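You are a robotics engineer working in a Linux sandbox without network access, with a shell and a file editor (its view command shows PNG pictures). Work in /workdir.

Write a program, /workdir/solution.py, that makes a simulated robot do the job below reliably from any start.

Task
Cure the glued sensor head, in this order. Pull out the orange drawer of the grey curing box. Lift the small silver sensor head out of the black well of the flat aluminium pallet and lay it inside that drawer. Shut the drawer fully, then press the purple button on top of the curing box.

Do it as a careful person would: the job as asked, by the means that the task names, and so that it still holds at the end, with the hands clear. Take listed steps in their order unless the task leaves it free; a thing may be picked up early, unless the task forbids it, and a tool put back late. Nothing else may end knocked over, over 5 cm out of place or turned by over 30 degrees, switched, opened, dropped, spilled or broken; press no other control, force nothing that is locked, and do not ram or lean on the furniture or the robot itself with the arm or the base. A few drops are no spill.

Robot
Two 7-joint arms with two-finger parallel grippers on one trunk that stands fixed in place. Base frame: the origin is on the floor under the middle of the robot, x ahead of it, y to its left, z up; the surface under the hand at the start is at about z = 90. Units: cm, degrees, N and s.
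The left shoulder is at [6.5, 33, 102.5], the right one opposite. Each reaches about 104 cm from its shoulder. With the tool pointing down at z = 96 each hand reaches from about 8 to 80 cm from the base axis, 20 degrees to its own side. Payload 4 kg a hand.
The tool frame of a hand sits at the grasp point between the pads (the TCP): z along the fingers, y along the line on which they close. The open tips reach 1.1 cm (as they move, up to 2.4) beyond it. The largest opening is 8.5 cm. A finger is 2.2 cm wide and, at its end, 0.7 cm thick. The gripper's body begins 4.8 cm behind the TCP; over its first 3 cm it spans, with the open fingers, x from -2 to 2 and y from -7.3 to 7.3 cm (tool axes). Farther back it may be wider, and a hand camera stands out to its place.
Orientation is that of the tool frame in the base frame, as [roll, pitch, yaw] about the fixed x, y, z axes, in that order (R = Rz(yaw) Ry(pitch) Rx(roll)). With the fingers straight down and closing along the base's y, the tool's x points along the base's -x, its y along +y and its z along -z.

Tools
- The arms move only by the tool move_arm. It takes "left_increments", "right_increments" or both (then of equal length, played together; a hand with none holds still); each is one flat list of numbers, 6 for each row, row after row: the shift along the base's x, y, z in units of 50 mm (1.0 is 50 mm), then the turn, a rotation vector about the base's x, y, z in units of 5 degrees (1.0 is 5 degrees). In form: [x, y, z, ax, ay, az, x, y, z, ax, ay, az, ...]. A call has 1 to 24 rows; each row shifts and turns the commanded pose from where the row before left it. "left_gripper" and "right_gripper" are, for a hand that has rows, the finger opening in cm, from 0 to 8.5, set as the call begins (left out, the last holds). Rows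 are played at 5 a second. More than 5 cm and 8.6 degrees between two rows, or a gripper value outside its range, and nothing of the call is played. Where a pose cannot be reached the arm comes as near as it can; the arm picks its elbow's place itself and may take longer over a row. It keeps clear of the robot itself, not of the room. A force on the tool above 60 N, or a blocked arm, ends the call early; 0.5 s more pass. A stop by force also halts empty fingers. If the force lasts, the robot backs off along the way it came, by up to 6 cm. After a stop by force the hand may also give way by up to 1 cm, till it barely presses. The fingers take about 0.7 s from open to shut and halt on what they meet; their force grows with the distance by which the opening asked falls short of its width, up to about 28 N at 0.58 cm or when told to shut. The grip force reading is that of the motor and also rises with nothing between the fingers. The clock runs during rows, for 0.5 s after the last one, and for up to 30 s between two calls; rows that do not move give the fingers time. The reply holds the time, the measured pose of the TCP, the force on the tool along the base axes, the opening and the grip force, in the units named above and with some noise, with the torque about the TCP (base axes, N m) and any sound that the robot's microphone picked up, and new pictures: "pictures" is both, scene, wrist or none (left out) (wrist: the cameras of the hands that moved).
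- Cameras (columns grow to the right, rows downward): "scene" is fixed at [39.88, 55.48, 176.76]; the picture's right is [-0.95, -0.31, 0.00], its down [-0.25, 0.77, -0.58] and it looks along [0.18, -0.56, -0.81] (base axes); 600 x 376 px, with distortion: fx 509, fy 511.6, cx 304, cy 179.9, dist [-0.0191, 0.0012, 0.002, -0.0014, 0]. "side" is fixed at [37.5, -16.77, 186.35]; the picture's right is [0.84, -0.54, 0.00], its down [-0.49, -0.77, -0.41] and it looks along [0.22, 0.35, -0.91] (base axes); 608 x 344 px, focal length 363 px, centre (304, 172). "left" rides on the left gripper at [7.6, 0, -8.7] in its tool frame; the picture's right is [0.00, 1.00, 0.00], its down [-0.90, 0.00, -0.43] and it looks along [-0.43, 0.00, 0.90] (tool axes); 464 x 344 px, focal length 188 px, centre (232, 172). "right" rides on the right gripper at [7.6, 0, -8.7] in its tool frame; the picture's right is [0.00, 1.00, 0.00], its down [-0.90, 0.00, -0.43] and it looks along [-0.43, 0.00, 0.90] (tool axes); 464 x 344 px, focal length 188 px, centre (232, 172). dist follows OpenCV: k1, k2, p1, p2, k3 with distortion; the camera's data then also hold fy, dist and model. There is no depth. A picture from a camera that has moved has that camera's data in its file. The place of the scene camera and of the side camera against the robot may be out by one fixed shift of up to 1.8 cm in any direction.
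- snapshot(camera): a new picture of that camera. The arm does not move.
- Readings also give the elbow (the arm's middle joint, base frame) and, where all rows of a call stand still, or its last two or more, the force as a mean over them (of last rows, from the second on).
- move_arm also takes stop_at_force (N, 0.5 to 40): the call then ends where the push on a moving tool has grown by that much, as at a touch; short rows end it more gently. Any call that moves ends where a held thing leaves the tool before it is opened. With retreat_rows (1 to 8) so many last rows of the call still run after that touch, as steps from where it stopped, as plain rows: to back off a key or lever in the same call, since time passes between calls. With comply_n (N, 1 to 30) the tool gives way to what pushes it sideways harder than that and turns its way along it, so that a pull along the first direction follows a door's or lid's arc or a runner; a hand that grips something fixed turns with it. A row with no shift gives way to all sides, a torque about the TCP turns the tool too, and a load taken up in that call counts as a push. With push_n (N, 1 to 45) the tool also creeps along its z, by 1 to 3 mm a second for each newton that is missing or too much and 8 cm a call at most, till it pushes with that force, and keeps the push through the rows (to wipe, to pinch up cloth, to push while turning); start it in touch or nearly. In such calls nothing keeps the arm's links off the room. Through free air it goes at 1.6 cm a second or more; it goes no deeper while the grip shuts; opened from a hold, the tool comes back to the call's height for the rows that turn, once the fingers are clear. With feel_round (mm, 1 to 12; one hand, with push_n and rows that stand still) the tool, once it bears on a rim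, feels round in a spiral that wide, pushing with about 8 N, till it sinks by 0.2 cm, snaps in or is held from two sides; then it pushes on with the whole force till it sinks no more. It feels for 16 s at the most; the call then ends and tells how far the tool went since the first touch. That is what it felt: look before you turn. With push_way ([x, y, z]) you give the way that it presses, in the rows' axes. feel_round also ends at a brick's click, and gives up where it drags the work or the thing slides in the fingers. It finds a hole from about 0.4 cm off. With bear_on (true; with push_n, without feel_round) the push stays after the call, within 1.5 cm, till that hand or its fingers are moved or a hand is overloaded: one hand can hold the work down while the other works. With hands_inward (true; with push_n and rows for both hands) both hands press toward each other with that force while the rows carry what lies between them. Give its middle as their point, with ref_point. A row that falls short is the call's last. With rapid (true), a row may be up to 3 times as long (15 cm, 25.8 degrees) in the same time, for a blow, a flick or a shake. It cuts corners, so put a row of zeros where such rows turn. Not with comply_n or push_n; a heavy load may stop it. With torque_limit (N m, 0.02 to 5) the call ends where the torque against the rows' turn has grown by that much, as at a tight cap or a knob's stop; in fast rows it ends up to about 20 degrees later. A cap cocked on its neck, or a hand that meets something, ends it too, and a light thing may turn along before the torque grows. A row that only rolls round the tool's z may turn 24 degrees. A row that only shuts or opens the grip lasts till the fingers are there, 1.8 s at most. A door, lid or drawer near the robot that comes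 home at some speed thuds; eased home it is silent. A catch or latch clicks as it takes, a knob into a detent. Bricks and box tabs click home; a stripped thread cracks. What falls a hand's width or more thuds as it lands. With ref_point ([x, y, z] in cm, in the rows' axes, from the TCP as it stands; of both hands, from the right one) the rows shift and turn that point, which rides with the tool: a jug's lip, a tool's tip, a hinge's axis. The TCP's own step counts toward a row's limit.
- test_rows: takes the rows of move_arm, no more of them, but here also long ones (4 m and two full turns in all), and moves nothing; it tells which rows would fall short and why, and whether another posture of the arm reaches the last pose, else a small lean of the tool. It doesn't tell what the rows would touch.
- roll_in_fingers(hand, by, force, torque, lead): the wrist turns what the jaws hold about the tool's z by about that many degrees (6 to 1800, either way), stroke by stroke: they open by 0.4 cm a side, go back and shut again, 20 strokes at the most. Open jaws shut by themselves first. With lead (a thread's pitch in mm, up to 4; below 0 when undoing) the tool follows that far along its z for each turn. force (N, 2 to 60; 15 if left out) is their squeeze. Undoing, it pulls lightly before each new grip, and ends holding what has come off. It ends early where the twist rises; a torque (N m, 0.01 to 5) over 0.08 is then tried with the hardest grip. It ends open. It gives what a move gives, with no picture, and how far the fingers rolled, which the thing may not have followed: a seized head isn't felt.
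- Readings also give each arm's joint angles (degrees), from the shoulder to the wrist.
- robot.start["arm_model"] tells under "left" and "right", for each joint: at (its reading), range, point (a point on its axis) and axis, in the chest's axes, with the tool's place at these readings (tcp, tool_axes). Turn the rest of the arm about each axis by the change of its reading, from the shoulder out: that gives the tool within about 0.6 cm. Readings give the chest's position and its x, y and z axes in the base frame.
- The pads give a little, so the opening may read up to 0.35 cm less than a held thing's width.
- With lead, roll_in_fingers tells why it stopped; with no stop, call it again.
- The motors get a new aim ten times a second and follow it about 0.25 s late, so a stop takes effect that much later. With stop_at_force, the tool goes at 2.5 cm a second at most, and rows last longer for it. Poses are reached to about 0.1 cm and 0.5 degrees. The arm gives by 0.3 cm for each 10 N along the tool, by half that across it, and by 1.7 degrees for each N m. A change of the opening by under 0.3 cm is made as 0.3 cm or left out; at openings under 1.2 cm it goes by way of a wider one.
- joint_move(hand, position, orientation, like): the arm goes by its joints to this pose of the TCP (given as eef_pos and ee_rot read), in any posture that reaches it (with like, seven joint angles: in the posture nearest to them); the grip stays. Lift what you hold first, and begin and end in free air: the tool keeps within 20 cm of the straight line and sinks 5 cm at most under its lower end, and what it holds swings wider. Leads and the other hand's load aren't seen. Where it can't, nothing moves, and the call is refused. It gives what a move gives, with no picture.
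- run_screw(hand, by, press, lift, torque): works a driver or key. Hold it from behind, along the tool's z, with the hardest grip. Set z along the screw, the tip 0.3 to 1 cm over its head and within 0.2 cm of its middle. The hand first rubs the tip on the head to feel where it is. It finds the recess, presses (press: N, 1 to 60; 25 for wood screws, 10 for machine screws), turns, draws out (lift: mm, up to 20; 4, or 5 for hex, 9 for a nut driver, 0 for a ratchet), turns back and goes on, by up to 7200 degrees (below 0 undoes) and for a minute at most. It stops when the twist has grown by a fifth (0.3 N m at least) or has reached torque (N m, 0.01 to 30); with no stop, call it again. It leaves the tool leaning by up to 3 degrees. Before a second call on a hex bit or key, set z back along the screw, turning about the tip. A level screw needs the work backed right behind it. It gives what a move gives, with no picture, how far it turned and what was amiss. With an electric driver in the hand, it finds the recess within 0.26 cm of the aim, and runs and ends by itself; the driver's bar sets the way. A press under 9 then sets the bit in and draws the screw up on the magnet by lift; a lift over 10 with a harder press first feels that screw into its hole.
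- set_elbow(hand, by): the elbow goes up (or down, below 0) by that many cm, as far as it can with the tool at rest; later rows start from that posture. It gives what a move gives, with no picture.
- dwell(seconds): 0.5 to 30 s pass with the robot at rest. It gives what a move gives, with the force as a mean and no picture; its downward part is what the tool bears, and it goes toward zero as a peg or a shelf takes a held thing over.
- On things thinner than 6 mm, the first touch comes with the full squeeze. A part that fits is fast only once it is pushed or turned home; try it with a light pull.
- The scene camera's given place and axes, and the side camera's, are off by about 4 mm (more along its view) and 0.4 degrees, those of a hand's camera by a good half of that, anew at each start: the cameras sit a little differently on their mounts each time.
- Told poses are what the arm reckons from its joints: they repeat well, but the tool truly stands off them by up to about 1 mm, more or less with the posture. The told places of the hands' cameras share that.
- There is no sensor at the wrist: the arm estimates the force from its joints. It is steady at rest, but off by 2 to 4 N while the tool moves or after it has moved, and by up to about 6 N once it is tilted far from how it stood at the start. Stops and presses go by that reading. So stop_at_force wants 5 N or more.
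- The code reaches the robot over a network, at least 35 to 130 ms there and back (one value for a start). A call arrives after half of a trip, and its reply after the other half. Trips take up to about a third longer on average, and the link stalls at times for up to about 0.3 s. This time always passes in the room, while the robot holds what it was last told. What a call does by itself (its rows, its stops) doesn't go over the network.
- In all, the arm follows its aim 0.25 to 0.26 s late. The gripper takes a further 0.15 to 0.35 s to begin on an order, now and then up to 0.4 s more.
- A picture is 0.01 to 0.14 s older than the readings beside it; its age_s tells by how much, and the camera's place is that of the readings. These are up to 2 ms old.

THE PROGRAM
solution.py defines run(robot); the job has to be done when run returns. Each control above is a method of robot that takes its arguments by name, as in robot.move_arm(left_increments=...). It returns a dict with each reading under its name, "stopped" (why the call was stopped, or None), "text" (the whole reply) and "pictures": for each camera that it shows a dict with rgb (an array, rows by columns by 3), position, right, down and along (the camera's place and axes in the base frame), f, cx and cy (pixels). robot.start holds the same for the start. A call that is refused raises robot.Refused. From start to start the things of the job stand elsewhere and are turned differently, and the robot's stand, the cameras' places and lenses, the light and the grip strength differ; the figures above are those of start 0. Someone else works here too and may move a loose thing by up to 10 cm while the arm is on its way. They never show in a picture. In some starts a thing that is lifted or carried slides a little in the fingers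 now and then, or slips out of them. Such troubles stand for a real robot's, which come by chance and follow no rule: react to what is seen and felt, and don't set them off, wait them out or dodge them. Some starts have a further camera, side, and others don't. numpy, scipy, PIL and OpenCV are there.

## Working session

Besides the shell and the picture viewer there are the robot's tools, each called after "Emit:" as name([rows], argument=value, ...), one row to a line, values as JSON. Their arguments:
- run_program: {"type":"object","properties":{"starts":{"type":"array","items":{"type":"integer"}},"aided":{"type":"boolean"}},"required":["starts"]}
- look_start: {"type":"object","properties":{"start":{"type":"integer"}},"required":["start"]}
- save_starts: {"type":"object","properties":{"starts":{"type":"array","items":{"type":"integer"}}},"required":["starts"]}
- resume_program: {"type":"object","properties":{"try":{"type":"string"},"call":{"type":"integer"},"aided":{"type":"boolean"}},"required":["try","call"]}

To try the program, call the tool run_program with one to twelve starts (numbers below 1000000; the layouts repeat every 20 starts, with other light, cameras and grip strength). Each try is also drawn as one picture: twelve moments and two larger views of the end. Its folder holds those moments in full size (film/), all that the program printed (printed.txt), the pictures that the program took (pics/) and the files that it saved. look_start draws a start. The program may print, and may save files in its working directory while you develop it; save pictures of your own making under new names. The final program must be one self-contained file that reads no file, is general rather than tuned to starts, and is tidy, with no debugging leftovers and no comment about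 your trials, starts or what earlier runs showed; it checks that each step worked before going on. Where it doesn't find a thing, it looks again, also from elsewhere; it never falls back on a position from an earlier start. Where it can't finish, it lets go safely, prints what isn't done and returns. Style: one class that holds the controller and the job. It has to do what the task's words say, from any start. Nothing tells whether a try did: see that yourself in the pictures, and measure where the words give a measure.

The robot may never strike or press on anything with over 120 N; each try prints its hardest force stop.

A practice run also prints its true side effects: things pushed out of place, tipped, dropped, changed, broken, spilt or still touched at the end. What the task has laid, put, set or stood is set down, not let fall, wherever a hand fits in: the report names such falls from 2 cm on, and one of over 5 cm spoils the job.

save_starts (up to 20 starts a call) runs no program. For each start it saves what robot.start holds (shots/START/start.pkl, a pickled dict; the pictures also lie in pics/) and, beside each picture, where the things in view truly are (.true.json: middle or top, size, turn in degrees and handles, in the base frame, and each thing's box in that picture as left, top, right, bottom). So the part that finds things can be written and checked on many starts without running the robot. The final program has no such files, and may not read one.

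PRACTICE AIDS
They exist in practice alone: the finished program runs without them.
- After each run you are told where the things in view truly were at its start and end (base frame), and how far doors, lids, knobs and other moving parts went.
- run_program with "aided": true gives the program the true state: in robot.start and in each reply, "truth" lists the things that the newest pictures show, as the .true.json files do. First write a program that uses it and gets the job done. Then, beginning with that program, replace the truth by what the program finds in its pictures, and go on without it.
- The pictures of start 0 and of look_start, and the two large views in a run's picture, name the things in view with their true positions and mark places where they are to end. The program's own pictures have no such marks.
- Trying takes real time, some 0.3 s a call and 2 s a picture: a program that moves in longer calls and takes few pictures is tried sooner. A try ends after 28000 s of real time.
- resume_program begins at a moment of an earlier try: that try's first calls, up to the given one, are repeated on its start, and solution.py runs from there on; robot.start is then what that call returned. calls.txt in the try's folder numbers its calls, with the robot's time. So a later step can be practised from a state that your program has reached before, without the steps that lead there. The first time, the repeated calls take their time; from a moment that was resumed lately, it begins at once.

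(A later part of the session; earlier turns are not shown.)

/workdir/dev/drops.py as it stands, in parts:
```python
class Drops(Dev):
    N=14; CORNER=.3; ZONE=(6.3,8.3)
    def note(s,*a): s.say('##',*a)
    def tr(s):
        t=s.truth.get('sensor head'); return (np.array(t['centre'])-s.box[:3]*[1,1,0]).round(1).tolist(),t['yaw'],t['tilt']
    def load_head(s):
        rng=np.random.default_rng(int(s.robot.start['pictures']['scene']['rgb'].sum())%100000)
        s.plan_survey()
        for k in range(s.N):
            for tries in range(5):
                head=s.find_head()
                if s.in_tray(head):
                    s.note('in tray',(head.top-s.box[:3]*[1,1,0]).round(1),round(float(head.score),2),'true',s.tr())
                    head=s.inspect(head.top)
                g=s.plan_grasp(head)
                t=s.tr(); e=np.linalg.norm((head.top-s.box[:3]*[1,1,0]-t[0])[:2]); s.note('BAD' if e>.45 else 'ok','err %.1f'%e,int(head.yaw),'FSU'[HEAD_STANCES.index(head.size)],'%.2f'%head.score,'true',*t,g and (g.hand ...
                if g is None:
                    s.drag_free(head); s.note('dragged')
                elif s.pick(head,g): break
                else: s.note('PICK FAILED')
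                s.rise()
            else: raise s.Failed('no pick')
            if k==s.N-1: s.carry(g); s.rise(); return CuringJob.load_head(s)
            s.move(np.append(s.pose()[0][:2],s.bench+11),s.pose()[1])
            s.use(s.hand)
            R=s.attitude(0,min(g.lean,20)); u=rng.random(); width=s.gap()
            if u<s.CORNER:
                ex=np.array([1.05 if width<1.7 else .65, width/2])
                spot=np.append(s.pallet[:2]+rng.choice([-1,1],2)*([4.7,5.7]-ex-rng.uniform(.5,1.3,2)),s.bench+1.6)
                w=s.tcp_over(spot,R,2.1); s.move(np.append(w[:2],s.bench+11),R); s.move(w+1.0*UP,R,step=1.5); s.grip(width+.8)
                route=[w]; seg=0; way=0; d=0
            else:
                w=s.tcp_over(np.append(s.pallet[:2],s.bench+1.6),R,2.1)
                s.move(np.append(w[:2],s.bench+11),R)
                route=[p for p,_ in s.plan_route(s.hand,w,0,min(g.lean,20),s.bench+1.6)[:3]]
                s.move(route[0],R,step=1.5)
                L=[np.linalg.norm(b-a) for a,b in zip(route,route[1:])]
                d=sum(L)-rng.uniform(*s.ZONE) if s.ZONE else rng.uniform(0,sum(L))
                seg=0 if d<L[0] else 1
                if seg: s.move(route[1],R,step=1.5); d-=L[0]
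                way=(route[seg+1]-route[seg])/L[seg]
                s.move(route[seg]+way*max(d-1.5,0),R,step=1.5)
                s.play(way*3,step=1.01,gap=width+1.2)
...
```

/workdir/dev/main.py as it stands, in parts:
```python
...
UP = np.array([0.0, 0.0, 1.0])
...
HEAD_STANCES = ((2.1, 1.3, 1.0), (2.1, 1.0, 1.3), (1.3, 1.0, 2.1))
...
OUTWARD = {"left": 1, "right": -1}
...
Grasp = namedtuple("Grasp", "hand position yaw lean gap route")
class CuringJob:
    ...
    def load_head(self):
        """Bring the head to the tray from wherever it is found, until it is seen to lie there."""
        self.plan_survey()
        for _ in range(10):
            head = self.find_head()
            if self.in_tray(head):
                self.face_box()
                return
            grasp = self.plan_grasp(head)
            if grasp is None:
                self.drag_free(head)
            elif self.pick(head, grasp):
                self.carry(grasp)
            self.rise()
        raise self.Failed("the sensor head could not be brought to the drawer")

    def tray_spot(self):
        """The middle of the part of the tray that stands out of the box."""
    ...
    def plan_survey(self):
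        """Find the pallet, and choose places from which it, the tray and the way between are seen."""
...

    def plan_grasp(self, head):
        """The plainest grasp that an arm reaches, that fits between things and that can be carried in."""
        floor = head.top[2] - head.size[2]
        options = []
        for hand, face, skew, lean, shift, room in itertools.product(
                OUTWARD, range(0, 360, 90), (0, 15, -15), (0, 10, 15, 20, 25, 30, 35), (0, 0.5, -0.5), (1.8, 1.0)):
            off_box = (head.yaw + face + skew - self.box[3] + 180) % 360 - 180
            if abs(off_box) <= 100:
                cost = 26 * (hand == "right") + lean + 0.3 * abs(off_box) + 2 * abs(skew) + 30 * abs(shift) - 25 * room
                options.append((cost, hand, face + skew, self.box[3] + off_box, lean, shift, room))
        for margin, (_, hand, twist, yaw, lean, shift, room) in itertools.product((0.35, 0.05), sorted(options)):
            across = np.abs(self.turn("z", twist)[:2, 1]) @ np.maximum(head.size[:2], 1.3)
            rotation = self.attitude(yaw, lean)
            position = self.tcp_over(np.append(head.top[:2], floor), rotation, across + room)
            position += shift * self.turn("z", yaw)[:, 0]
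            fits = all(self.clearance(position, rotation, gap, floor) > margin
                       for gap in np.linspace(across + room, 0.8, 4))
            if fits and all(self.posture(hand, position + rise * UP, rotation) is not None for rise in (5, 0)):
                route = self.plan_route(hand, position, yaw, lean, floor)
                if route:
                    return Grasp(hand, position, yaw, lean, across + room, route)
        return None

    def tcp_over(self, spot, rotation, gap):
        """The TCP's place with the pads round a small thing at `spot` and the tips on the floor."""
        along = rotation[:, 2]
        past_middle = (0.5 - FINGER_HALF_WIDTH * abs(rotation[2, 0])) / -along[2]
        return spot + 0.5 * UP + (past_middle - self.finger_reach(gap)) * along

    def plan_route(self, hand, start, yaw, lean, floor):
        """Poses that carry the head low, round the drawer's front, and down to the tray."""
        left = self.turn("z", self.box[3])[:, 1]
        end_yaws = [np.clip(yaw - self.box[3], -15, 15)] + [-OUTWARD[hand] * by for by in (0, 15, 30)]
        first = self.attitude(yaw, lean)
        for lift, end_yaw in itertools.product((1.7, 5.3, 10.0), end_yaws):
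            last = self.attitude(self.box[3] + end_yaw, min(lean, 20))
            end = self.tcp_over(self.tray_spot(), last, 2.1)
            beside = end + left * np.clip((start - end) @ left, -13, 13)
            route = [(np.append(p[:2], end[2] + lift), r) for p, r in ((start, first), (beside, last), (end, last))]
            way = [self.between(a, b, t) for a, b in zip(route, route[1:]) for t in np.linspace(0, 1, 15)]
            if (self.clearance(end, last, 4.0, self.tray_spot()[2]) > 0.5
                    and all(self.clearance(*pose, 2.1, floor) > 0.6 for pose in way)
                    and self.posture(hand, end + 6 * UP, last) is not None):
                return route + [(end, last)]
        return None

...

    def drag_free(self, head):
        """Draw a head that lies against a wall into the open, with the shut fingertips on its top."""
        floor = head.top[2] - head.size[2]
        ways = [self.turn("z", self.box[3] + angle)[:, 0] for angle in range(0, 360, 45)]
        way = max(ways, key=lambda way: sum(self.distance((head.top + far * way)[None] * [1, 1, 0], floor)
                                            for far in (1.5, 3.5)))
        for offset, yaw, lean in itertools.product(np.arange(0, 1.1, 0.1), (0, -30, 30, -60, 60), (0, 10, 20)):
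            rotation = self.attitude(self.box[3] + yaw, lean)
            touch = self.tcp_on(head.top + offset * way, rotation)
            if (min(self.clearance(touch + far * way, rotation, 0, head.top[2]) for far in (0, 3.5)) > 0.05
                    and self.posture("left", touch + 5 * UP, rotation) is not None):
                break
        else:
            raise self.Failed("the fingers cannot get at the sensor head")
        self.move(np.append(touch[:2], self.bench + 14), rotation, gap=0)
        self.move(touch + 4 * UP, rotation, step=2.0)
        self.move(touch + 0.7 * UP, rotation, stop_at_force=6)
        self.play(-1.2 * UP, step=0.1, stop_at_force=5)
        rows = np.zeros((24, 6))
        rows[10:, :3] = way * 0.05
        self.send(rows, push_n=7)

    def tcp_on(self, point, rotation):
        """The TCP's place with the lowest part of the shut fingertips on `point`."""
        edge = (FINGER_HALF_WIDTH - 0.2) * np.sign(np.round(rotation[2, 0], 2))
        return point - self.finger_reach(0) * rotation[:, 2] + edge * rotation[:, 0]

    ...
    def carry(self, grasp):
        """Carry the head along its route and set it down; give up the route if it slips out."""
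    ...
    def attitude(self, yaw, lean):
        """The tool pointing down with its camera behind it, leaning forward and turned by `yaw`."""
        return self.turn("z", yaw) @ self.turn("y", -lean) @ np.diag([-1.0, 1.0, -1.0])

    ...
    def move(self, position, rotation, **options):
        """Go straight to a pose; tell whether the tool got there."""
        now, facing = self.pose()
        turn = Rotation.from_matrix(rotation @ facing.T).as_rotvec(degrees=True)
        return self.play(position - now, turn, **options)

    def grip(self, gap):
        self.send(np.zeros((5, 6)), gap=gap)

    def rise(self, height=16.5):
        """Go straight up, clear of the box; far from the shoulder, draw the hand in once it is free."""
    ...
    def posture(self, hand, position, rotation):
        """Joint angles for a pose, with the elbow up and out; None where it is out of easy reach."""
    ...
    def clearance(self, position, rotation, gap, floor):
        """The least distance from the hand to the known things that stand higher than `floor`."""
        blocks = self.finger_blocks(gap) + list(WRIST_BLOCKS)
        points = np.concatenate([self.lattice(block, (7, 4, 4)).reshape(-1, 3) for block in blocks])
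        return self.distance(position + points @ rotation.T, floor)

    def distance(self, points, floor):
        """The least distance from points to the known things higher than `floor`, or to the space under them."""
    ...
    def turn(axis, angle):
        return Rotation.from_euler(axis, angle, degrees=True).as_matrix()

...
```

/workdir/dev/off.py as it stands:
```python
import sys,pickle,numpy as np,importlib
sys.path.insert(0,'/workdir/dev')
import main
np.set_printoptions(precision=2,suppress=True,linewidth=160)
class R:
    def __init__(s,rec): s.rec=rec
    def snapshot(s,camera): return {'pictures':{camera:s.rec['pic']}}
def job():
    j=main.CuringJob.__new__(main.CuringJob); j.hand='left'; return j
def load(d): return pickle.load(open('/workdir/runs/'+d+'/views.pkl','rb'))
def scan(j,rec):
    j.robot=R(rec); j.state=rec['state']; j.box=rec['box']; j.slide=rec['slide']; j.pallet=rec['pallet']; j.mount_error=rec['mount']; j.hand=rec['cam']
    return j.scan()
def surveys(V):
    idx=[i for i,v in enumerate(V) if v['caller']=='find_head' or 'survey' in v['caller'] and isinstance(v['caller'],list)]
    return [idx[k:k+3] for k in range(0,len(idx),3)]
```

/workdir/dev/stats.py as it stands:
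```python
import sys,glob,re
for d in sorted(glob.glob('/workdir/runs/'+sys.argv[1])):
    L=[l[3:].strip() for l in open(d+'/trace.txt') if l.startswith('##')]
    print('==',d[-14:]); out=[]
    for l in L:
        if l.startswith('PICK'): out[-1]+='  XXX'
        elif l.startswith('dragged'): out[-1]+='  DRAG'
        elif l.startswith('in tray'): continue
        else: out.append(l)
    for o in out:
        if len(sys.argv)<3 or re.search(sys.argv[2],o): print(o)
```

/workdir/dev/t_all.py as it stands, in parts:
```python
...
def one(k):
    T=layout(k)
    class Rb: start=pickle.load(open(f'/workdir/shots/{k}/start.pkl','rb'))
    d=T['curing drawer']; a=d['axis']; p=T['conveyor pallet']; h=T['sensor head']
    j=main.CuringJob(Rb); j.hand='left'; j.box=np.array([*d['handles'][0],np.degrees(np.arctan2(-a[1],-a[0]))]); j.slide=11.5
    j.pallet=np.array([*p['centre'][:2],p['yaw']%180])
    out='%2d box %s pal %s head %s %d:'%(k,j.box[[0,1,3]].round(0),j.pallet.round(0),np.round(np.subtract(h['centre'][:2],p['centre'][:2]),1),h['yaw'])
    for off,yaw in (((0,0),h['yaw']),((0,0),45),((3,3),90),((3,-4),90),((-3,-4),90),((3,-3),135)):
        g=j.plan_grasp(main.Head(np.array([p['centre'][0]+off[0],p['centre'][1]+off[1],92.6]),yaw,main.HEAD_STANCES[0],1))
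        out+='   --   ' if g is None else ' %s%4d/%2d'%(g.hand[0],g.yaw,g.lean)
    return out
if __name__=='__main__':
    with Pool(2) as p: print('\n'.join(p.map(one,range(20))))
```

```bash
cd /workdir; python3 - <<'E'
s=open('dev/main.py').read()
old=s[s.index("    def plan_grasp(self, head):"):s.index("    def tcp_over(self")]
new='''    def plan_grasp(self, head, margin):
        """The plainest grasp that keeps `margin` from other things, is in reach and can be carried in."""
        spot = head.top - head.size[2] * UP
        options = []
        for face, skew, lean, shift, room in itertools.product(
                range(0, 360, 90), (0, 15, -15), (0, 10, 15, 20, 25, 30, 35), (0, 0.5, -0.5), (1.8, 1.0)):
            off_box = (head.yaw + face + skew - self.box[3] + 180) % 360 - 180
            if abs(off_box) > 100:
                continue
            yaw = self.box[3] + off_box
            gap = np.abs(self.turn("z", face + skew)[:2, 1]) @ np.maximum(head.size[:2], 1.3) + room
            rotation = self.attitude(yaw, lean)
            position = self.tcp_over(spot, rotation, gap) + shift * self.turn("z", yaw)[:, 0]
            spare = min(self.clearance(position, rotation, g, spot[2]) for g in np.linspace(gap, 0.8, 4)) - margin
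            if spare > 0:
                cost = lean + 0.3 * abs(off_box) + 2 * abs(skew) + 30 * abs(shift) - 25 * room - 130 * min(spare, 0.3)
                options += [(cost + 26 * (hand == "right"), Grasp(hand, position, yaw, lean, gap, None))
                            for hand in OUTWARD]
        for _, grasp in sorted(options, key=lambda option: option[0]):
            rotation = self.attitude(grasp.yaw, grasp.lean)
            if all(self.posture(grasp.hand, grasp.position + rise * UP, rotation) is not None for rise in (5, 0)):
                route = self.plan_route(grasp, spot[2])
                if route:
                    return grasp._replace(route=route)
        return None

'''
s=s.replace(old,new)
s=s.replace('''    def plan_route(self, hand, start, yaw, lean, floor):
        """Poses that carry the head low, round the drawer's front, and down to the tray."""
''','''    def plan_route(self, grasp, floor):
        """Poses that carry the head low, round the drawer's front, and down to the tray."""
        hand, start, yaw, lean = grasp[:4]
''')
s=s.replace('''        self.plan_survey()
        for _ in range(10):''','''        self.plan_survey()
        margin = 0.05
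        for _ in range(10):''')
s=s.replace('''            grasp = self.plan_grasp(head)
''','''            grasp = self.plan_grasp(head, margin)
''')
s=s.replace('''                self.carry(grasp)
            self.rise()
''','''                self.carry(grasp)
            else:
                margin += 0.12
            self.rise()
''')
open('dev/main.py','w').write(s)
d=open('dev/drops.py').read()
d=d.replace("g=s.plan_grasp(head)","g=s.plan_grasp(head,.05+.12*tries)").replace("s.plan_route(s.hand,w,0,min(g.lean,20),s.bench+1.6)","s.plan_route((s.hand,w,0,min(g.lean,20)),s.bench+1.6)")
open('dev/drops.py','w').write(d)
t=open('dev/t_all.py').read()
t=t.replace("main.HEAD_STANCES[0],1))","main.HEAD_STANCES[0],1),.05)").replace("range(20))","(0,4,5,12,16))")
open('dev/t_all.py','w').write(t)
E
awk 'length>120{print FILENAME": "FNR": "length}' dev/main.py; cd dev; time python3 t_all.py
```

```text
 0 box [63. 24. -0.] pal [55. -2. 90.] head [0. 0.] -90: l   0/ 0 l  45/ 0 l   0/ 0   --      --    l -45/35
 4 box [63.  8. -0.] pal [ 44. -17.  90.] head [0. 0.] -90: l   0/ 0 l  45/ 0 l   0/ 0   --      --    l -45/35
 5 box [63.  8. -0.] pal [ 53. -17.  90.] head [0. 0.] -90: l   0/10 l -45/10 l   0/10   --      --    l -45/35
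12 box [63. 24. -0.] pal [59. -2. 90.] head [0. 0.] -90: l   0/ 0 l  45/ 0 l   0/ 0   --      --    l -45/35
16 box [68. 14. -0.] pal [ 64. -12.  90.] head [0. 0.] -90: l   0/15 l -45/15 l   0/15   --      --    l -45/35
real	0m24.156s
user	0m40.177s
sys	0m0.080s
```

```bash
cd /workdir; cat > dev/right.py <<'E'

class Right(Dev):
    def plan_grasp(s, head, margin):
        orig = s.posture
        s.posture = lambda hand,*a: None if hand=='left' else orig(hand,*a)
        try: return super().plan_grasp(head, margin)
        finally: del s.posture
def run(robot):
    j=Right(robot)
    try: j.run()
    finally: pickle.dump(j.views,open('views.pkl','wb'))
E
cat dev/main.py dev/hooks.py dev/right.py > solution.py; python3 -c "import ast;ast.parse(open('solution.py').read())"
```

```text
(no output)
```

Emit:
run_program(starts=[4,5,16], aided=true)

```text
start 4: the program ran to its end; ended at 155 s after 85 calls; force stops 0; side effects: none; picture: runs/012_start4/film.png
truly, at the start (base frame, cm): curing drawer middle [71.0, 8.5, 92.7], slid to 0.0 (shut 0.0, open 11.5); sensor head middle [44.4, -17.0, 92.1], turned -90.0 degrees; purple start button middle [72.0, 4.0, 101.5], slid to -0.0 (shut 0.0, open 0.3); conveyor pallet middle [44.4, -17.0, 91.2], turned -90.0 degrees; red emergency stop button middle [54.8, 29.5, 96.5], slid to 0.0 (shut 0.0, open 0.6); main switch middle [60.7, 28.5, 95.4], turned to 90.0 degrees (shut 0.0, open 90.0); blue reset button middle [55.3, 37.5, 95.0], slid to -0.0 (shut 0.0, open 0.3); cure time dial middle [72.0, 13.0, 101.9], turned to 0.0 degrees (shut 0.0, open 110.0); conveyor switch middle [60.7, 34.5, 95.4], turned to 0.0 degrees (shut 0.0, open 70.0)
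truly, at the end (base frame, cm): curing drawer middle [71.0, 8.5, 92.7], slid to 0.0 (shut 0.0, open 11.5); sensor head middle [72.6, 8.6, 92.6], turned -82.0 degrees; purple start button middle [72.0, 4.0, 101.5], slid to -0.0 (shut 0.0, open 0.3); cure time dial middle [72.0, 13.0, 101.9], turned to 0.0 degrees (shut 0.0, open 110.0); red emergency stop button middle [54.8, 29.5, 96.5], slid to 0.0 (shut 0.0, open 0.6); main switch middle [60.7, 28.5, 95.4], turned to 90.0 degrees (shut 0.0, open 90.0); lid middle [72.4, 24.0, 94.5], turned -91.0 degrees; conveyor switch middle [60.7, 34.5, 95.4], turned to 0.0 degrees (shut 0.0, open 70.0); sample jar middle [72.4, 24.0, 92.4], turned -91.0 degrees; blue reset button middle [55.3, 37.5, 95.0], slid to -0.0 (shut 0.0, open 0.3); conveyor pallet middle [44.4, -17.0, 91.2], turned -90.0 degrees; transfer switch middle [60.7, 40.5, 95.4], turned to 0.0 degrees (shut 0.0, open 70.0); top right drawer middle [42.7, -1.8, 74.8], slid to 0.0 (shut 0.0, open 36.0); bench scale tare button middle [71.4, -23.5, 91.9], slid to -0.0 (shut 0.0, open 0.2); bench scale middle [80.0, -18.0, 90.9], turned -90.0 degrees; curing box cord middle [92.4, 1.4, 90.9]
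truly, parts that move: curing drawer slides from 0 (shut) to 115 (open) mm: 0 at the start, 0 to 115 on the way, 0 at the end; purple start button slides from 0 (shut) to 3 (open) mm: -0 at the start, -0 to 3 on the way, -0 at the end; red emergency stop button slides from 0 (shut) to 6 (open) mm: 0 at the start, 0 to 0 on the way, 0 at the end; main switch turns from 0 (shut) to 90 (open) degrees: 90 at the start, 90 to 90 on the way, 90 at the end; blue reset button slides from 0 (shut) to 3 (open) mm: -0 at the start, -0 to -0 on the way, -0 at the end; cure time dial turns from 0 (shut) to 110 (open) degrees: 0 at the start, 0 to 0 on the way, 0 at the end; conveyor switch turns from 0 (shut) to 70 (open) degrees: 0 at the start, 0 to 0 on the way, 0 at the end; transfer switch turns from 0 (shut) to 70 (open) degrees: 0 at the start, 0 to 0 on the way, 0 at the end
Done: the sensor head is in the shut drawer and the cure was started.

start 5: the program ran to its end; ended at 152 s after 85 calls; force stops 0; side effects: none; picture: runs/012_start5/film.png
truly, at the start (base frame, cm): curing drawer middle [71.0, 8.5, 92.7], slid to 0.0 (shut 0.0, open 11.5); sensor head middle [52.6, -17.0, 92.1], turned -90.0 degrees; purple start button middle [72.0, 4.0, 101.5], slid to -0.0 (shut 0.0, open 0.3); red emergency stop button middle [54.8, 29.5, 96.5], slid to 0.0 (shut 0.0, open 0.6); conveyor pallet middle [52.6, -17.0, 91.2], turned -90.0 degrees; main switch middle [60.7, 28.5, 95.4], turned to 90.0 degrees (shut 0.0, open 90.0); blue reset button middle [55.3, 37.5, 95.0], slid to -0.0 (shut 0.0, open 0.3); conveyor switch middle [60.7, 34.5, 95.4], turned to 0.0 degrees (shut 0.0, open 70.0); cure time dial middle [72.0, 13.0, 101.9], turned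 to 0.0 degrees (shut 0.0, open 110.0)
truly, at the end (base frame, cm): curing drawer middle [71.0, 8.5, 92.7], slid to 0.0 (shut 0.0, open 11.5); sensor head middle [72.5, 8.3, 92.6], turned -93.0 degrees; purple start button middle [72.0, 4.0, 101.5], slid to -0.0 (shut 0.0, open 0.3); cure time dial middle [72.0, 13.0, 101.9], turned to 0.0 degrees (shut 0.0, open 110.0); red emergency stop button middle [54.8, 29.5, 96.5], slid to 0.0 (shut 0.0, open 0.6); main switch middle [60.7, 28.5, 95.4], turned to 90.0 degrees (shut 0.0, open 90.0); conveyor switch middle [60.7, 34.5, 95.4], turned to 0.0 degrees (shut 0.0, open 70.0); conveyor pallet middle [52.6, -17.0, 91.2], turned -90.0 degrees; blue reset button middle [55.3, 37.5, 95.0], slid to -0.0 (shut 0.0, open 0.3); lid middle [80.6, 24.0, 94.5], turned -91.0 degrees; transfer switch middle [60.7, 40.5, 95.4], turned to 0.0 degrees (shut 0.0, open 70.0); sample jar middle [80.6, 24.0, 92.4], turned -91.0 degrees; black camera button middle [55.3, 42.5, 95.0], slid to -0.0 (shut 0.0, open 0.3); top right drawer middle [42.7, -1.8, 74.8], slid to 0.0 (shut 0.0, open 36.0); bench scale tare button middle [71.4, -23.5, 91.9], slid to -0.0 (shut 0.0, open 0.2); glue dose dial middle [60.7, 46.5, 95.4], turned to 55.0 degrees (shut 0.0, open 110.0)
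truly, parts that move: curing drawer slides from 0 (shut) to 115 (open) mm: 0 at the start, 0 to 115 on the way, 0 at the end; purple start button slides from 0 (shut) to 3 (open) mm: -0 at the start, -0 to 3 on the way, -0 at the end; red emergency stop button slides from 0 (shut) to 6 (open) mm: 0 at the start, 0 to 0 on the way, 0 at the end; main switch turns from 0 (shut) to 90 (open) degrees: 90 at the start, 90 to 90 on the way, 90 at the end; blue reset button slides from 0 (shut) to 3 (open) mm: -0 at the start, -0 to -0 on the way, -0 at the end; conveyor switch turns from 0 (shut) to 70 (open) degrees: 0 at the start, 0 to 0 on the way, 0 at the end; cure time dial turns from 0 (shut) to 110 (open) degrees: 0 at the start, 0 to 0 on the way, 0 at the end; transfer switch turns from 0 (shut) to 70 (open) degrees: 0 at the start, 0 to 0 on the way, 0 at the end
Done: the sensor head is in the shut drawer and the cure was started.

start 16: the program ran to its end; ended at 161 s after 84 calls; force stops 0; side effects: none; picture: runs/012_start16/film.png
truly, at the start (base frame, cm): curing drawer middle [76.0, 13.5, 92.7], slid to 0.0 (shut 0.0, open 11.5); sensor head middle [63.6, -12.0, 92.1], turned -90.0 degrees; purple start button middle [77.0, 9.0, 101.5], slid to -0.0 (shut 0.0, open 0.3); red emergency stop button middle [59.8, 34.5, 96.5], slid to 0.0 (shut 0.0, open 0.6); conveyor pallet middle [63.6, -12.0, 91.2], turned -90.0 degrees
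truly, at the end (base frame, cm): curing drawer middle [76.0, 13.5, 92.7], slid to 0.0 (shut 0.0, open 11.5); sensor head middle [77.6, 13.6, 92.6], turned -75.0 degrees; purple start button middle [77.0, 9.0, 101.5], slid to -0.0 (shut 0.0, open 0.3); cure time dial middle [77.0, 18.0, 101.9], turned to 0.0 degrees (shut 0.0, open 110.0); red emergency stop button middle [59.8, 34.5, 96.5], slid to 0.0 (shut 0.0, open 0.6); main switch middle [65.7, 33.5, 95.4], turned to 90.0 degrees (shut 0.0, open 90.0); conveyor switch middle [65.7, 39.5, 95.4], turned to 0.0 degrees (shut 0.0, open 70.0); conveyor pallet middle [63.6, -12.0, 91.2], turned -90.0 degrees; blue reset button middle [60.3, 42.5, 95.0], slid to -0.0 (shut 0.0, open 0.3); transfer switch middle [65.7, 45.5, 95.4], turned to 0.0 degrees (shut 0.0, open 70.0); black camera button middle [60.3, 47.5, 95.0], slid to -0.0 (shut 0.0, open 0.3); top right drawer middle [47.7, 3.2, 74.8], slid to 0.0 (shut 0.0, open 36.0); lid middle [91.6, 29.0, 94.5], turned -91.0 degrees; sample jar middle [91.6, 29.0, 92.4], turned -91.0 degrees; bench scale tare button middle [76.4, -18.5, 91.9], slid to -0.0 (shut 0.0, open 0.2); glue dose dial middle [65.7, 51.5, 95.4], turned to 55.0 degrees (shut 0.0, open 110.0)
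truly, parts that move: curing drawer slides from 0 (shut) to 115 (open) mm: 0 at the start, 0 to 115 on the way, 0 at the end; purple start button slides from 0 (shut) to 3 (open) mm: -0 at the start, -0 to 3 on the way, -0 at the end; red emergency stop button slides from 0 (shut) to 6 (open) mm: 0 at the start, 0 to 0 on the way, 0 at the end; cure time dial turns from 0 (shut) to 110 (open) degrees: 0 at the start, 0 to 0 on the way, 0 at the end; main switch turns from 0 (shut) to 90 (open) degrees: 90 at the start, 90 to 90 on the way, 90 at the end; conveyor switch turns from 0 (shut) to 70 (open) degrees: 0 at the start, 0 to 0 on the way, 0 at the end; blue reset button slides from 0 (shut) to 3 (open) mm: -0 at the start, -0 to -0 on the way, -0 at the end; transfer switch turns from 0 (shut) to 70 (open) degrees: 0 at the start, 0 to 0 on the way, 0 at the end
Done: the sensor head is in the shut drawer and the cure was started.
```

```bash
cd /workdir; grep -E "^plan_grasp|^display|^pick|^measure_slide" runs/012*/trace.txt | cut -c1-150
```

```text
runs/012_start16/trace.txt:measure_slide 11.602070022658223 (0.0s)
runs/012_start16/trace.txt:plan_grasp Grasp(hand='right', position=([ 62.77, -12.07,  94.07]), yaw=(1.1324274851176597e-14), lean=20, gap=(3.900000000
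runs/012_start16/trace.txt:pick True (0.1s)
runs/012_start16/trace.txt:measure_slide -0.02500827586377038 (0.0s)
runs/012_start16/trace.txt:display 0.97
runs/012_start16/trace.txt:measure_slide -0.04441179447268175 (0.0s)
runs/012_start16/trace.txt:display 0.49
runs/012_start4/trace.txt:measure_slide 11.574822010615875 (0.0s)
runs/012_start4/trace.txt:plan_grasp Grasp(hand='right', position=([ 44.01, -16.94,  94.26]), yaw=(9.000000000000023), lean=10, gap=(3.900000000000000
runs/012_start4/trace.txt:pick True (0.1s)
runs/012_start4/trace.txt:measure_slide 0.029325569006323184 (0.0s)
runs/012_start4/trace.txt:display 0.99
runs/012_start4/trace.txt:measure_slide 0.006147738858488759 (0.0s)
runs/012_start4/trace.txt:display 0.54
runs/012_start5/trace.txt:measure_slide 11.554470293984606 (0.0s)
runs/012_start5/trace.txt:plan_grasp Grasp(hand='right', position=([ 52.28, -17.22,  93.99]), yaw=(-3.0000000000000266), lean=10, gap=(3.9000000000000
runs/012_start5/trace.txt:pick True (0.1s)
runs/012_start5/trace.txt:measure_slide 0.013911189911380423 (0.0s)
runs/012_start5/trace.txt:display 0.98
runs/012_start5/trace.txt:measure_slide 0.02691191121749164 (0.0s)
runs/012_start5/trace.txt:display 0.51
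```

View /workdir/runs/012_start5/film.png

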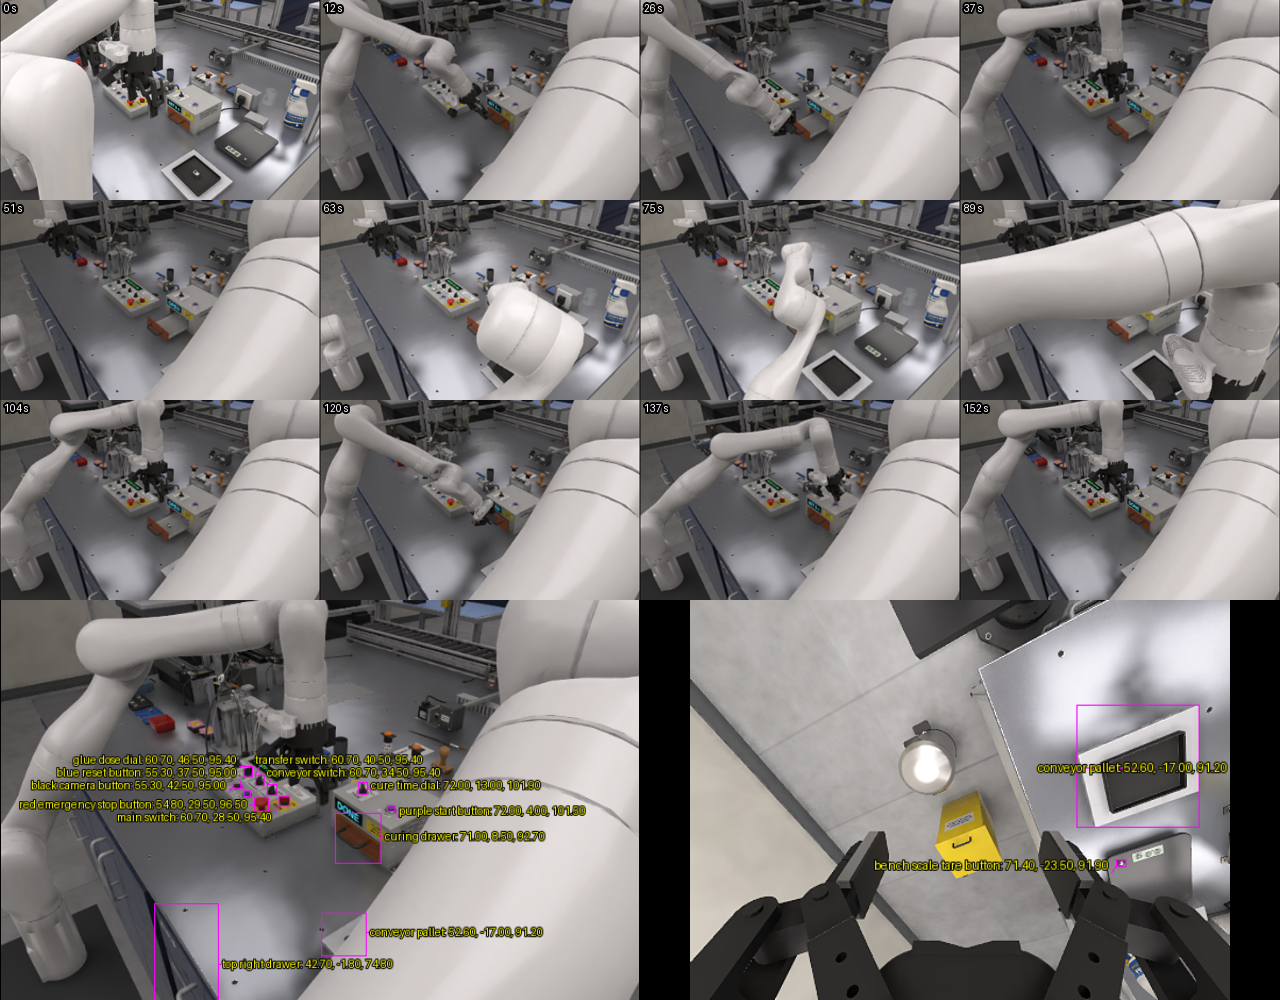

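```bash
cd /workdir; sed -i 's/N=14; CORNER=.3; ZONE=(6.3,8.3)/N=12; CORNER=.4; ZONE=(6.3,10.5)/' dev/drops.py; cat dev/main.py dev/hooks.py dev/drops.py > solution.py; python3 -m pyflakes dev/main.py; python3 -m pycodestyle --max-line-length=120 dev/main.py | head
```

```text
python3.13: No module named pyflakes
python3.13: No module named pycodestyle
```

Emit:
run_program(starts=[76,83,89], aided=true)

```text
start 76: the program ran to its end; ended at 685 s after 487 calls; force stops 0; side effects: none; picture: runs/013_start76/film.png
truly, at the start (base frame, cm): curing drawer middle [76.0, 13.5, 92.7], slid to 0.0 (shut 0.0, open 11.5); sensor head middle [63.6, -12.0, 92.1], turned -90.0 degrees; purple start button middle [77.0, 9.0, 101.5], slid to -0.0 (shut 0.0, open 0.3); red emergency stop button middle [59.8, 34.5, 96.5], slid to 0.0 (shut 0.0, open 0.6); conveyor pallet middle [63.6, -12.0, 91.2], turned -90.0 degrees
truly, at the end (base frame, cm): curing drawer middle [76.0, 13.5, 92.7], slid to 0.0 (shut 0.0, open 11.5); purple start button middle [77.0, 9.0, 101.5], slid to -0.0 (shut 0.0, open 0.3); cure time dial middle [77.0, 18.0, 101.9], turned to 0.0 degrees (shut 0.0, open 110.0); red emergency stop button middle [59.8, 34.5, 96.5], slid to 0.0 (shut 0.0, open 0.6); main switch middle [65.7, 33.5, 95.4], turned to 90.0 degrees (shut 0.0, open 90.0); conveyor switch middle [65.7, 39.5, 95.4], turned to 0.0 degrees (shut 0.0, open 70.0); conveyor pallet middle [63.6, -12.0, 91.2], turned -90.0 degrees; blue reset button middle [60.3, 42.5, 95.0], slid to -0.0 (shut 0.0, open 0.3); transfer switch middle [65.7, 45.5, 95.4], turned to 0.0 degrees (shut 0.0, open 70.0); top right drawer middle [47.7, 3.2, 74.8], slid to 0.0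 (shut 0.0, open 36.0); lid middle [91.6, 29.0, 94.5], turned -91.0 degrees; sample jar middle [91.6, 29.0, 92.4], turned -91.0 degrees; bench scale tare button middle [76.4, -18.5, 91.9], slid to -0.0 (shut 0.0, open 0.2); bench scale middle [85.0, -13.0, 90.9], turned -90.0 degrees; blue air lever middle [86.0, 45.0, 97.8], turned to 90.0 degrees (shut 0.0, open 90.0); curing box cord middle [97.4, 6.4, 90.9]
truly, parts that move: curing drawer slides from 0 (shut) to 115 (open) mm: 0 at the start, 0 to 115 on the way, 0 at the end; purple start button slides from 0 (shut) to 3 (open) mm: -0 at the start, -0 to 3 on the way, -0 at the end; red emergency stop button slides from 0 (shut) to 6 (open) mm: 0 at the start, 0 to 0 on the way, 0 at the end; cure time dial turns from 0 (shut) to 110 (open) degrees: 0 at the start, 0 to 0 on the way, 0 at the end; main switch turns from 0 (shut) to 90 (open) degrees: 90 at the start, 90 to 90 on the way, 90 at the end; conveyor switch turns from 0 (shut) to 70 (open) degrees: 0 at the start, 0 to 0 on the way, 0 at the end; blue reset button slides from 0 (shut) to 3 (open) mm: -0 at the start, -0 to -0 on the way, -0 at the end; transfer switch turns from 0 (shut) to 70 (open) degrees: 0 at the start, 0 to 0 on the way, 0 at the end
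Done: the sensor head is in the shut drawer and the cure was started.

start 83: the program ran to its end; ended at 593 s after 434 calls; force stops 0; side effects: none; picture: runs/013_start83/film.png
truly, at the start (base frame, cm): curing drawer middle [71.0, 8.5, 92.7], slid to 0.0 (shut 0.0, open 11.5); sensor head middle [50.0, -12.9, 92.1], turned -90.0 degrees; purple start button middle [72.0, 4.0, 101.5], slid to -0.0 (shut 0.0, open 0.3); conveyor pallet middle [50.0, -12.9, 91.2], turned -90.0 degrees; red emergency stop button middle [54.8, 29.5, 96.5], slid to 0.0 (shut 0.0, open 0.6); main switch middle [60.7, 28.5, 95.4], turned to 90.0 degrees (shut 0.0, open 90.0); blue reset button middle [55.3, 37.5, 95.0], slid to -0.0 (shut 0.0, open 0.3); conveyor switch middle [60.7, 34.5, 95.4], turned to 0.0 degrees (shut 0.0, open 70.0); cure time dial middle [72.0, 13.0, 101.9], turned to 0.0 degrees (shut 0.0, open 110.0)
truly, at the end (base frame, cm): curing drawer middle [71.0, 8.5, 92.7], slid to 0.0 (shut 0.0, open 11.5); sensor head middle [72.7, 8.5, 92.7], turned -93.0 degrees; purple start button middle [72.0, 4.0, 101.5], slid to -0.0 (shut 0.0, open 0.3); cure time dial middle [72.0, 13.0, 101.9], turned to 0.0 degrees (shut 0.0, open 110.0); red emergency stop button middle [54.8, 29.5, 96.5], slid to 0.0 (shut 0.0, open 0.6); main switch middle [60.7, 28.5, 95.4], turned to 90.0 degrees (shut 0.0, open 90.0); conveyor pallet middle [50.0, -12.9, 91.2], turned -90.0 degrees; conveyor switch middle [60.7, 34.5, 95.4], turned to 0.0 degrees (shut 0.0, open 70.0); blue reset button middle [55.3, 37.5, 95.0], slid to -0.0 (shut 0.0, open 0.3); lid middle [78.0, 28.1, 94.5], turned -91.0 degrees; transfer switch middle [60.7, 40.5, 95.4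], turned to 0.0 degrees (shut 0.0, open 70.0); black camera button middle [55.3, 42.5, 95.0], slid to -0.0 (shut 0.0, open 0.3); top right drawer middle [42.7, -1.8, 74.8], slid to 0.0 (shut 0.0, open 36.0); bench scale tare button middle [71.4, -23.5, 91.9], slid to -0.0 (shut 0.0, open 0.2); bench scale middle [80.0, -18.0, 90.9], turned -90.0 degrees; blue air lever middle [81.0, 40.0, 97.8], turned to 90.0 degrees (shut 0.0, open 90.0)
truly, parts that move: curing drawer slides from 0 (shut) to 115 (open) mm: 0 at the start, 0 to 115 on the way, 0 at the end; purple start button slides from 0 (shut) to 3 (open) mm: -0 at the start, -0 to 3 on the way, -0 at the end; red emergency stop button slides from 0 (shut) to 6 (open) mm: 0 at the start, 0 to 0 on the way, 0 at the end; main switch turns from 0 (shut) to 90 (open) degrees: 90 at the start, 90 to 90 on the way, 90 at the end; blue reset button slides from 0 (shut) to 3 (open) mm: -0 at the start, -0 to -0 on the way, -0 at the end; conveyor switch turns from 0 (shut) to 70 (open) degrees: 0 at the start, 0 to 0 on the way, 0 at the end; cure time dial turns from 0 (shut) to 110 (open) degrees: 0 at the start, 0 to 0 on the way, 0 at the end; transfer switch turns from 0 (shut) to 70 (open) degrees: 0 at the start, 0 to 0 on the way, 0 at the end
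Done: the sensor head is in the shut drawer and the cure was started.

start 89: the program ran to its end; ended at 601 s after 418 calls; force stops 0; side effects: none; picture: runs/013_start89/film.png
truly, at the start (base frame, cm): curing drawer middle [66.0, 13.5, 92.7], slid to 0.0 (shut 0.0, open 11.5); sensor head middle [51.1, -12.0, 92.1], turned -90.0 degrees; purple start button middle [67.0, 9.0, 101.5], slid to -0.0 (shut 0.0, open 0.3); red emergency stop button middle [49.8, 34.5, 96.5], slid to 0.0 (shut 0.0, open 0.6); conveyor pallet middle [51.1, -12.0, 91.2], turned -90.0 degrees; main switch middle [55.7, 33.5, 95.4], turned to 90.0 degrees (shut 0.0, open 90.0); blue reset button middle [50.3, 42.5, 95.0], slid to -0.0 (shut 0.0, open 0.3); conveyor switch middle [55.7, 39.5, 95.4], turned to 0.0 degrees (shut 0.0, open 70.0); cure time dial middle [67.0, 18.0, 101.9], turned to 0.0 degrees (shut 0.0, open 110.0); black camera button middle [50.3, 47.5, 95.0], slid to -0.0 (shut 0.0, open 0.3)
truly, at the end (base frame, cm): curing drawer middle [54.5, 13.5, 92.7], slid to 11.5 (shut 0.0, open 11.5); sensor head middle [56.3, 7.0, 90.5], turned 180.0 degrees; curing drawer tray top [56.0, 13.5, 92.1], turned -90.0 degrees; purple start button middle [67.0, 9.0, 101.5], slid to -0.0 (shut 0.0, open 0.3); cure time dial middle [67.0, 18.0, 101.9], turned to 0.0 degrees (shut 0.0, open 110.0); main switch middle [55.7, 33.5, 95.4], turned to 90.0 degrees (shut 0.0, open 90.0); red emergency stop button middle [49.8, 34.5, 96.5], slid to 0.0 (shut 0.0, open 0.6); conveyor pallet middle [51.1, -12.0, 91.2], turned -90.0 degrees; conveyor switch middle [55.7, 39.5, 95.4], turned to 0.0 degrees (shut 0.0, open 70.0); lid middle [79.1, 29.0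, 94.5], turned -91.0 degrees; sample jar middle [79.1, 29.0, 92.4], turned -91.0 degrees; bench scale middle [75.0, -13.0, 90.9], turned -90.0 degrees; bench scale tare button middle [66.4, -18.5, 91.9], slid to -0.0 (shut 0.0, open 0.2); blue reset button middle [50.3, 42.5, 95.0], slid to -0.0 (shut 0.0, open 0.3); curing box cord middle [87.4, 6.4, 90.9]; top right drawer middle [37.7, 3.2, 74.8], slid to 0.0 (shut 0.0, open 36.0)
truly, parts that move: curing drawer slides from 0 (shut) to 115 (open) mm: 0 at the start, 0 to 115 on the way, 115 at the end; purple start button slides from 0 (shut) to 3 (open) mm: -0 at the start, -0 to -0 on the way, -0 at the end; red emergency stop button slides from 0 (shut) to 6 (open) mm: 0 at the start, 0 to 0 on the way, 0 at the end; main switch turns from 0 (shut) to 90 (open) degrees: 90 at the start, 90 to 90 on the way, 90 at the end; blue reset button slides from 0 (shut) to 3 (open) mm: -0 at the start, -0 to -0 on the way, -0 at the end; conveyor switch turns from 0 (shut) to 70 (open) degrees: 0 at the start, 0 to 0 on the way, 0 at the end; cure time dial turns from 0 (shut) to 110 (open) degrees: 0 at the start, 0 to 0 on the way, 0 at the end; black camera button slides from 0 (shut) to 3 (open) mm: -0 at the start, -0 to -0 on the way, -0 at the end
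Stopped: the fingers cannot get at the sensor head. Not done: lay the sensor head in the drawer; shut the drawer; press the purple button.
```

```bash
cd /workdir; python3 dev/stats.py '013*' 'XXX|DRAG|BAD|None' | cut -c1-100; grep -c "^## [oB]" runs/013*/trace.txt; python3 dev/stats.py '013*89' | tail -5
```

```text
== ns/013_start76
ok err 0.1 78 F 0.83 true [-1.9, -21.9, 92.1] -102.0 0 None  DRAG
ok err 0.1 90 F 0.74 true [-1.1, -22.0, 92.1] -87.0 0 ('l', 15, 35, 3.4)  XXX
ok err 0.1 72 F 0.71 true [-0.6, -21.2, 92.1] -108.0 0 None  DRAG
ok err 0.2 87 F 0.81 true [-8.1, -29.1, 92.1] -93.0 0 None  DRAG
ok err 0.1 102 F 0.75 true [-1.9, -21.2, 92.1] -78.0 0 None  DRAG
ok err 0.0 33 U 0.57 true [-1.1, -7.0, 91.0] 40.0 90 None  DRAG
ok err 0.1 90 F 0.63 true [-1.1, -8.0, 90.5] 96.0 180 None  DRAG
== ns/013_start83
ok err 0.3 84 F 0.78 true [-13.2, -21.3, 92.1] -90.0 0 ('l', -6, 0, 3.9)  XXX
ok err 0.3 0 F 0.83 true [-16.0, -25.1, 92.1] -180.0 0 None  DRAG
ok err 0.2 -6 F 0.61 true [-1.9, -6.9, 90.5] -180.0 0 None  DRAG
ok err 0.3 90 S 0.66 true [-8.9, -17.2, 92.2] -89.0 90 None  DRAG
== ns/013_start89
ok err 0.0 90 F 0.83 true [-10.9, -21.2, 92.1] -89.0 0 None  DRAG
ok err 0.0 -6 F 0.77 true [-4.6, -20.9, 92.1] 178.0 0 None  DRAG
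ok err 0.1 0 S 0.77 true [-4.4, -29.5, 92.2] -179.0 90 None  DRAG
ok err 0.0 -6 S 0.82 true [-10.0, -20.7, 92.2] 179.0 90 None  DRAG
ok err 0.1 0 S 0.59 true [-2.1, -7.0, 90.6] -180.0 90 None  DRAG
ok err 0.1 6 S 0.59 true [-2.1, -6.8, 90.5] -180.0 0 None  DRAG
ok err 0.1 6 S 0.48 true [-2.1, -6.5, 90.5] 180.0 0 None
runs/013_start76/trace.txt:19
runs/013_start83/trace.txt:16
runs/013_start89/trace.txt:18
ok err 0.0 -6 S 0.82 true [-10.0, -20.7, 92.2] 179.0 90 None  DRAG
ok err 0.0 174 S 0.80 true [-7.4, -23.3, 92.2] 179.0 90 ('l', -6, 0, 3.1)
ok err 0.1 0 S 0.59 true [-2.1, -7.0, 90.6] -180.0 90 None  DRAG
ok err 0.1 6 S 0.59 true [-2.1, -6.8, 90.5] -180.0 0 None  DRAG
ok err 0.1 6 S 0.48 true [-2.1, -6.5, 90.5] 180.0 0 None
```

```bash
cd /workdir; python3 - <<'E'
s=open('dev/main.py').read()
old=s[s.index("    def drag_free(self, head):"):s.index("            if (min(self.clearance(touch + far * way")]
new='''    def drag_free(self, head):
        """Draw a head that lies against a wall into the open, with the shut fingertips on its top.

        The less of its top the tips can cover, the more the way slants along the wall, so that it does not tip.
        """
        def openness(way):
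            return sum(self.distance((head.top + far * way)[None], head.top[2] - head.size[2]) for far in (1.5, 3.5))

        out = max((self.turn("z", self.box[3] + angle)[:, 0] for angle in range(0, 360, 45)), key=openness)
        for offset, yaw, lean in itertools.product(np.arange(0, 1.15, 0.1), (0, -30, 30, -60, 60), (0, 10, 20)):
            way = max((self.turn("z", side * min(110 * offset, 65)) @ out for side in (1, -1)), key=openness)
            rotation = self.attitude(self.box[3] + yaw, lean)
            touch = self.tcp_on(head.top + offset * out, rotation)
'''
s=s.replace(old,new)
s=s.replace("self.distance((head.top + far * way)[None], head.top[2] - head.size[2]) for far in (1.5, 3.5))","self.distance((spot + far * way)[None], spot[2]) for far in (1.5, 3.5))")
s=s.replace('''        out = max((self.turn("z", self.box[3] + angle)''','''        spot = head.top - head.size[2] * UP
        out = max((self.turn("z", self.box[3] + angle)''')
open('dev/main.py','w').write(s)
d=open('dev/drops.py').read()
d=d.replace("N=12; CORNER=.4; ZONE=(6.3,10.5)","N=10; CORNER=0; ZONE=(6.7,7.5)")
d=d.replace("            if u<s.CORNER:\n","""            if width>1.7:
                R=s.attitude(80,10); w=s.tcp_over(np.append(s.pallet[:2],s.bench+1.6),R,2.1)
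                s.move(np.append(w[:2],s.bench+13),R); s.move(w+.6*UP,R,step=1.5); s.grip(width+.8); route=[w]; seg=0; way=0; d=0
            elif u<s.CORNER:
""")
open('dev/drops.py','w').write(d)
E
awk 'length>120{print FILENAME": "FNR": "length}' dev/main.py; sed -n '/def drag_free/,/def tcp_on/p' dev/main.py; cat dev/main.py dev/hooks.py dev/drops.py > solution.py; python3 -c "import ast;ast.parse(open('solution.py').read())"
```

```text
    def drag_free(self, head):
        """Draw a head that lies against a wall into the open, with the shut fingertips on its top.

        The less of its top the tips can cover, the more the way slants along the wall, so that it does not tip.
        """
        def openness(way):
            return sum(self.distance((spot + far * way)[None], spot[2]) for far in (1.5, 3.5))

        spot = head.top - head.size[2] * UP
        out = max((self.turn("z", self.box[3] + angle)[:, 0] for angle in range(0, 360, 45)), key=openness)
        for offset, yaw, lean in itertools.product(np.arange(0, 1.15, 0.1), (0, -30, 30, -60, 60), (0, 10, 20)):
            way = max((self.turn("z", side * min(110 * offset, 65)) @ out for side in (1, -1)), key=openness)
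            rotation = self.attitude(self.box[3] + yaw, lean)
            touch = self.tcp_on(head.top + offset * out, rotation)
            if (min(self.clearance(touch + far * way, rotation, 0, head.top[2]) for far in (0, 3.5)) > 0.05
                    and self.posture("left", touch + 5 * UP, rotation) is not None):
                break
        else:
            raise self.Failed("the fingers cannot get at the sensor head")
        self.move(np.append(touch[:2], self.bench + 14), rotation, gap=0)
        self.move(touch + 4 * UP, rotation, step=2.0)
        self.move(touch + 0.7 * UP, rotation, stop_at_force=6)
        self.play(-1.2 * UP, step=0.1, stop_at_force=5)
        rows = np.zeros((24, 6))
        rows[10:, :3] = way * 0.05
        self.send(rows, push_n=7)

    def tcp_on(self, point, rotation):
```

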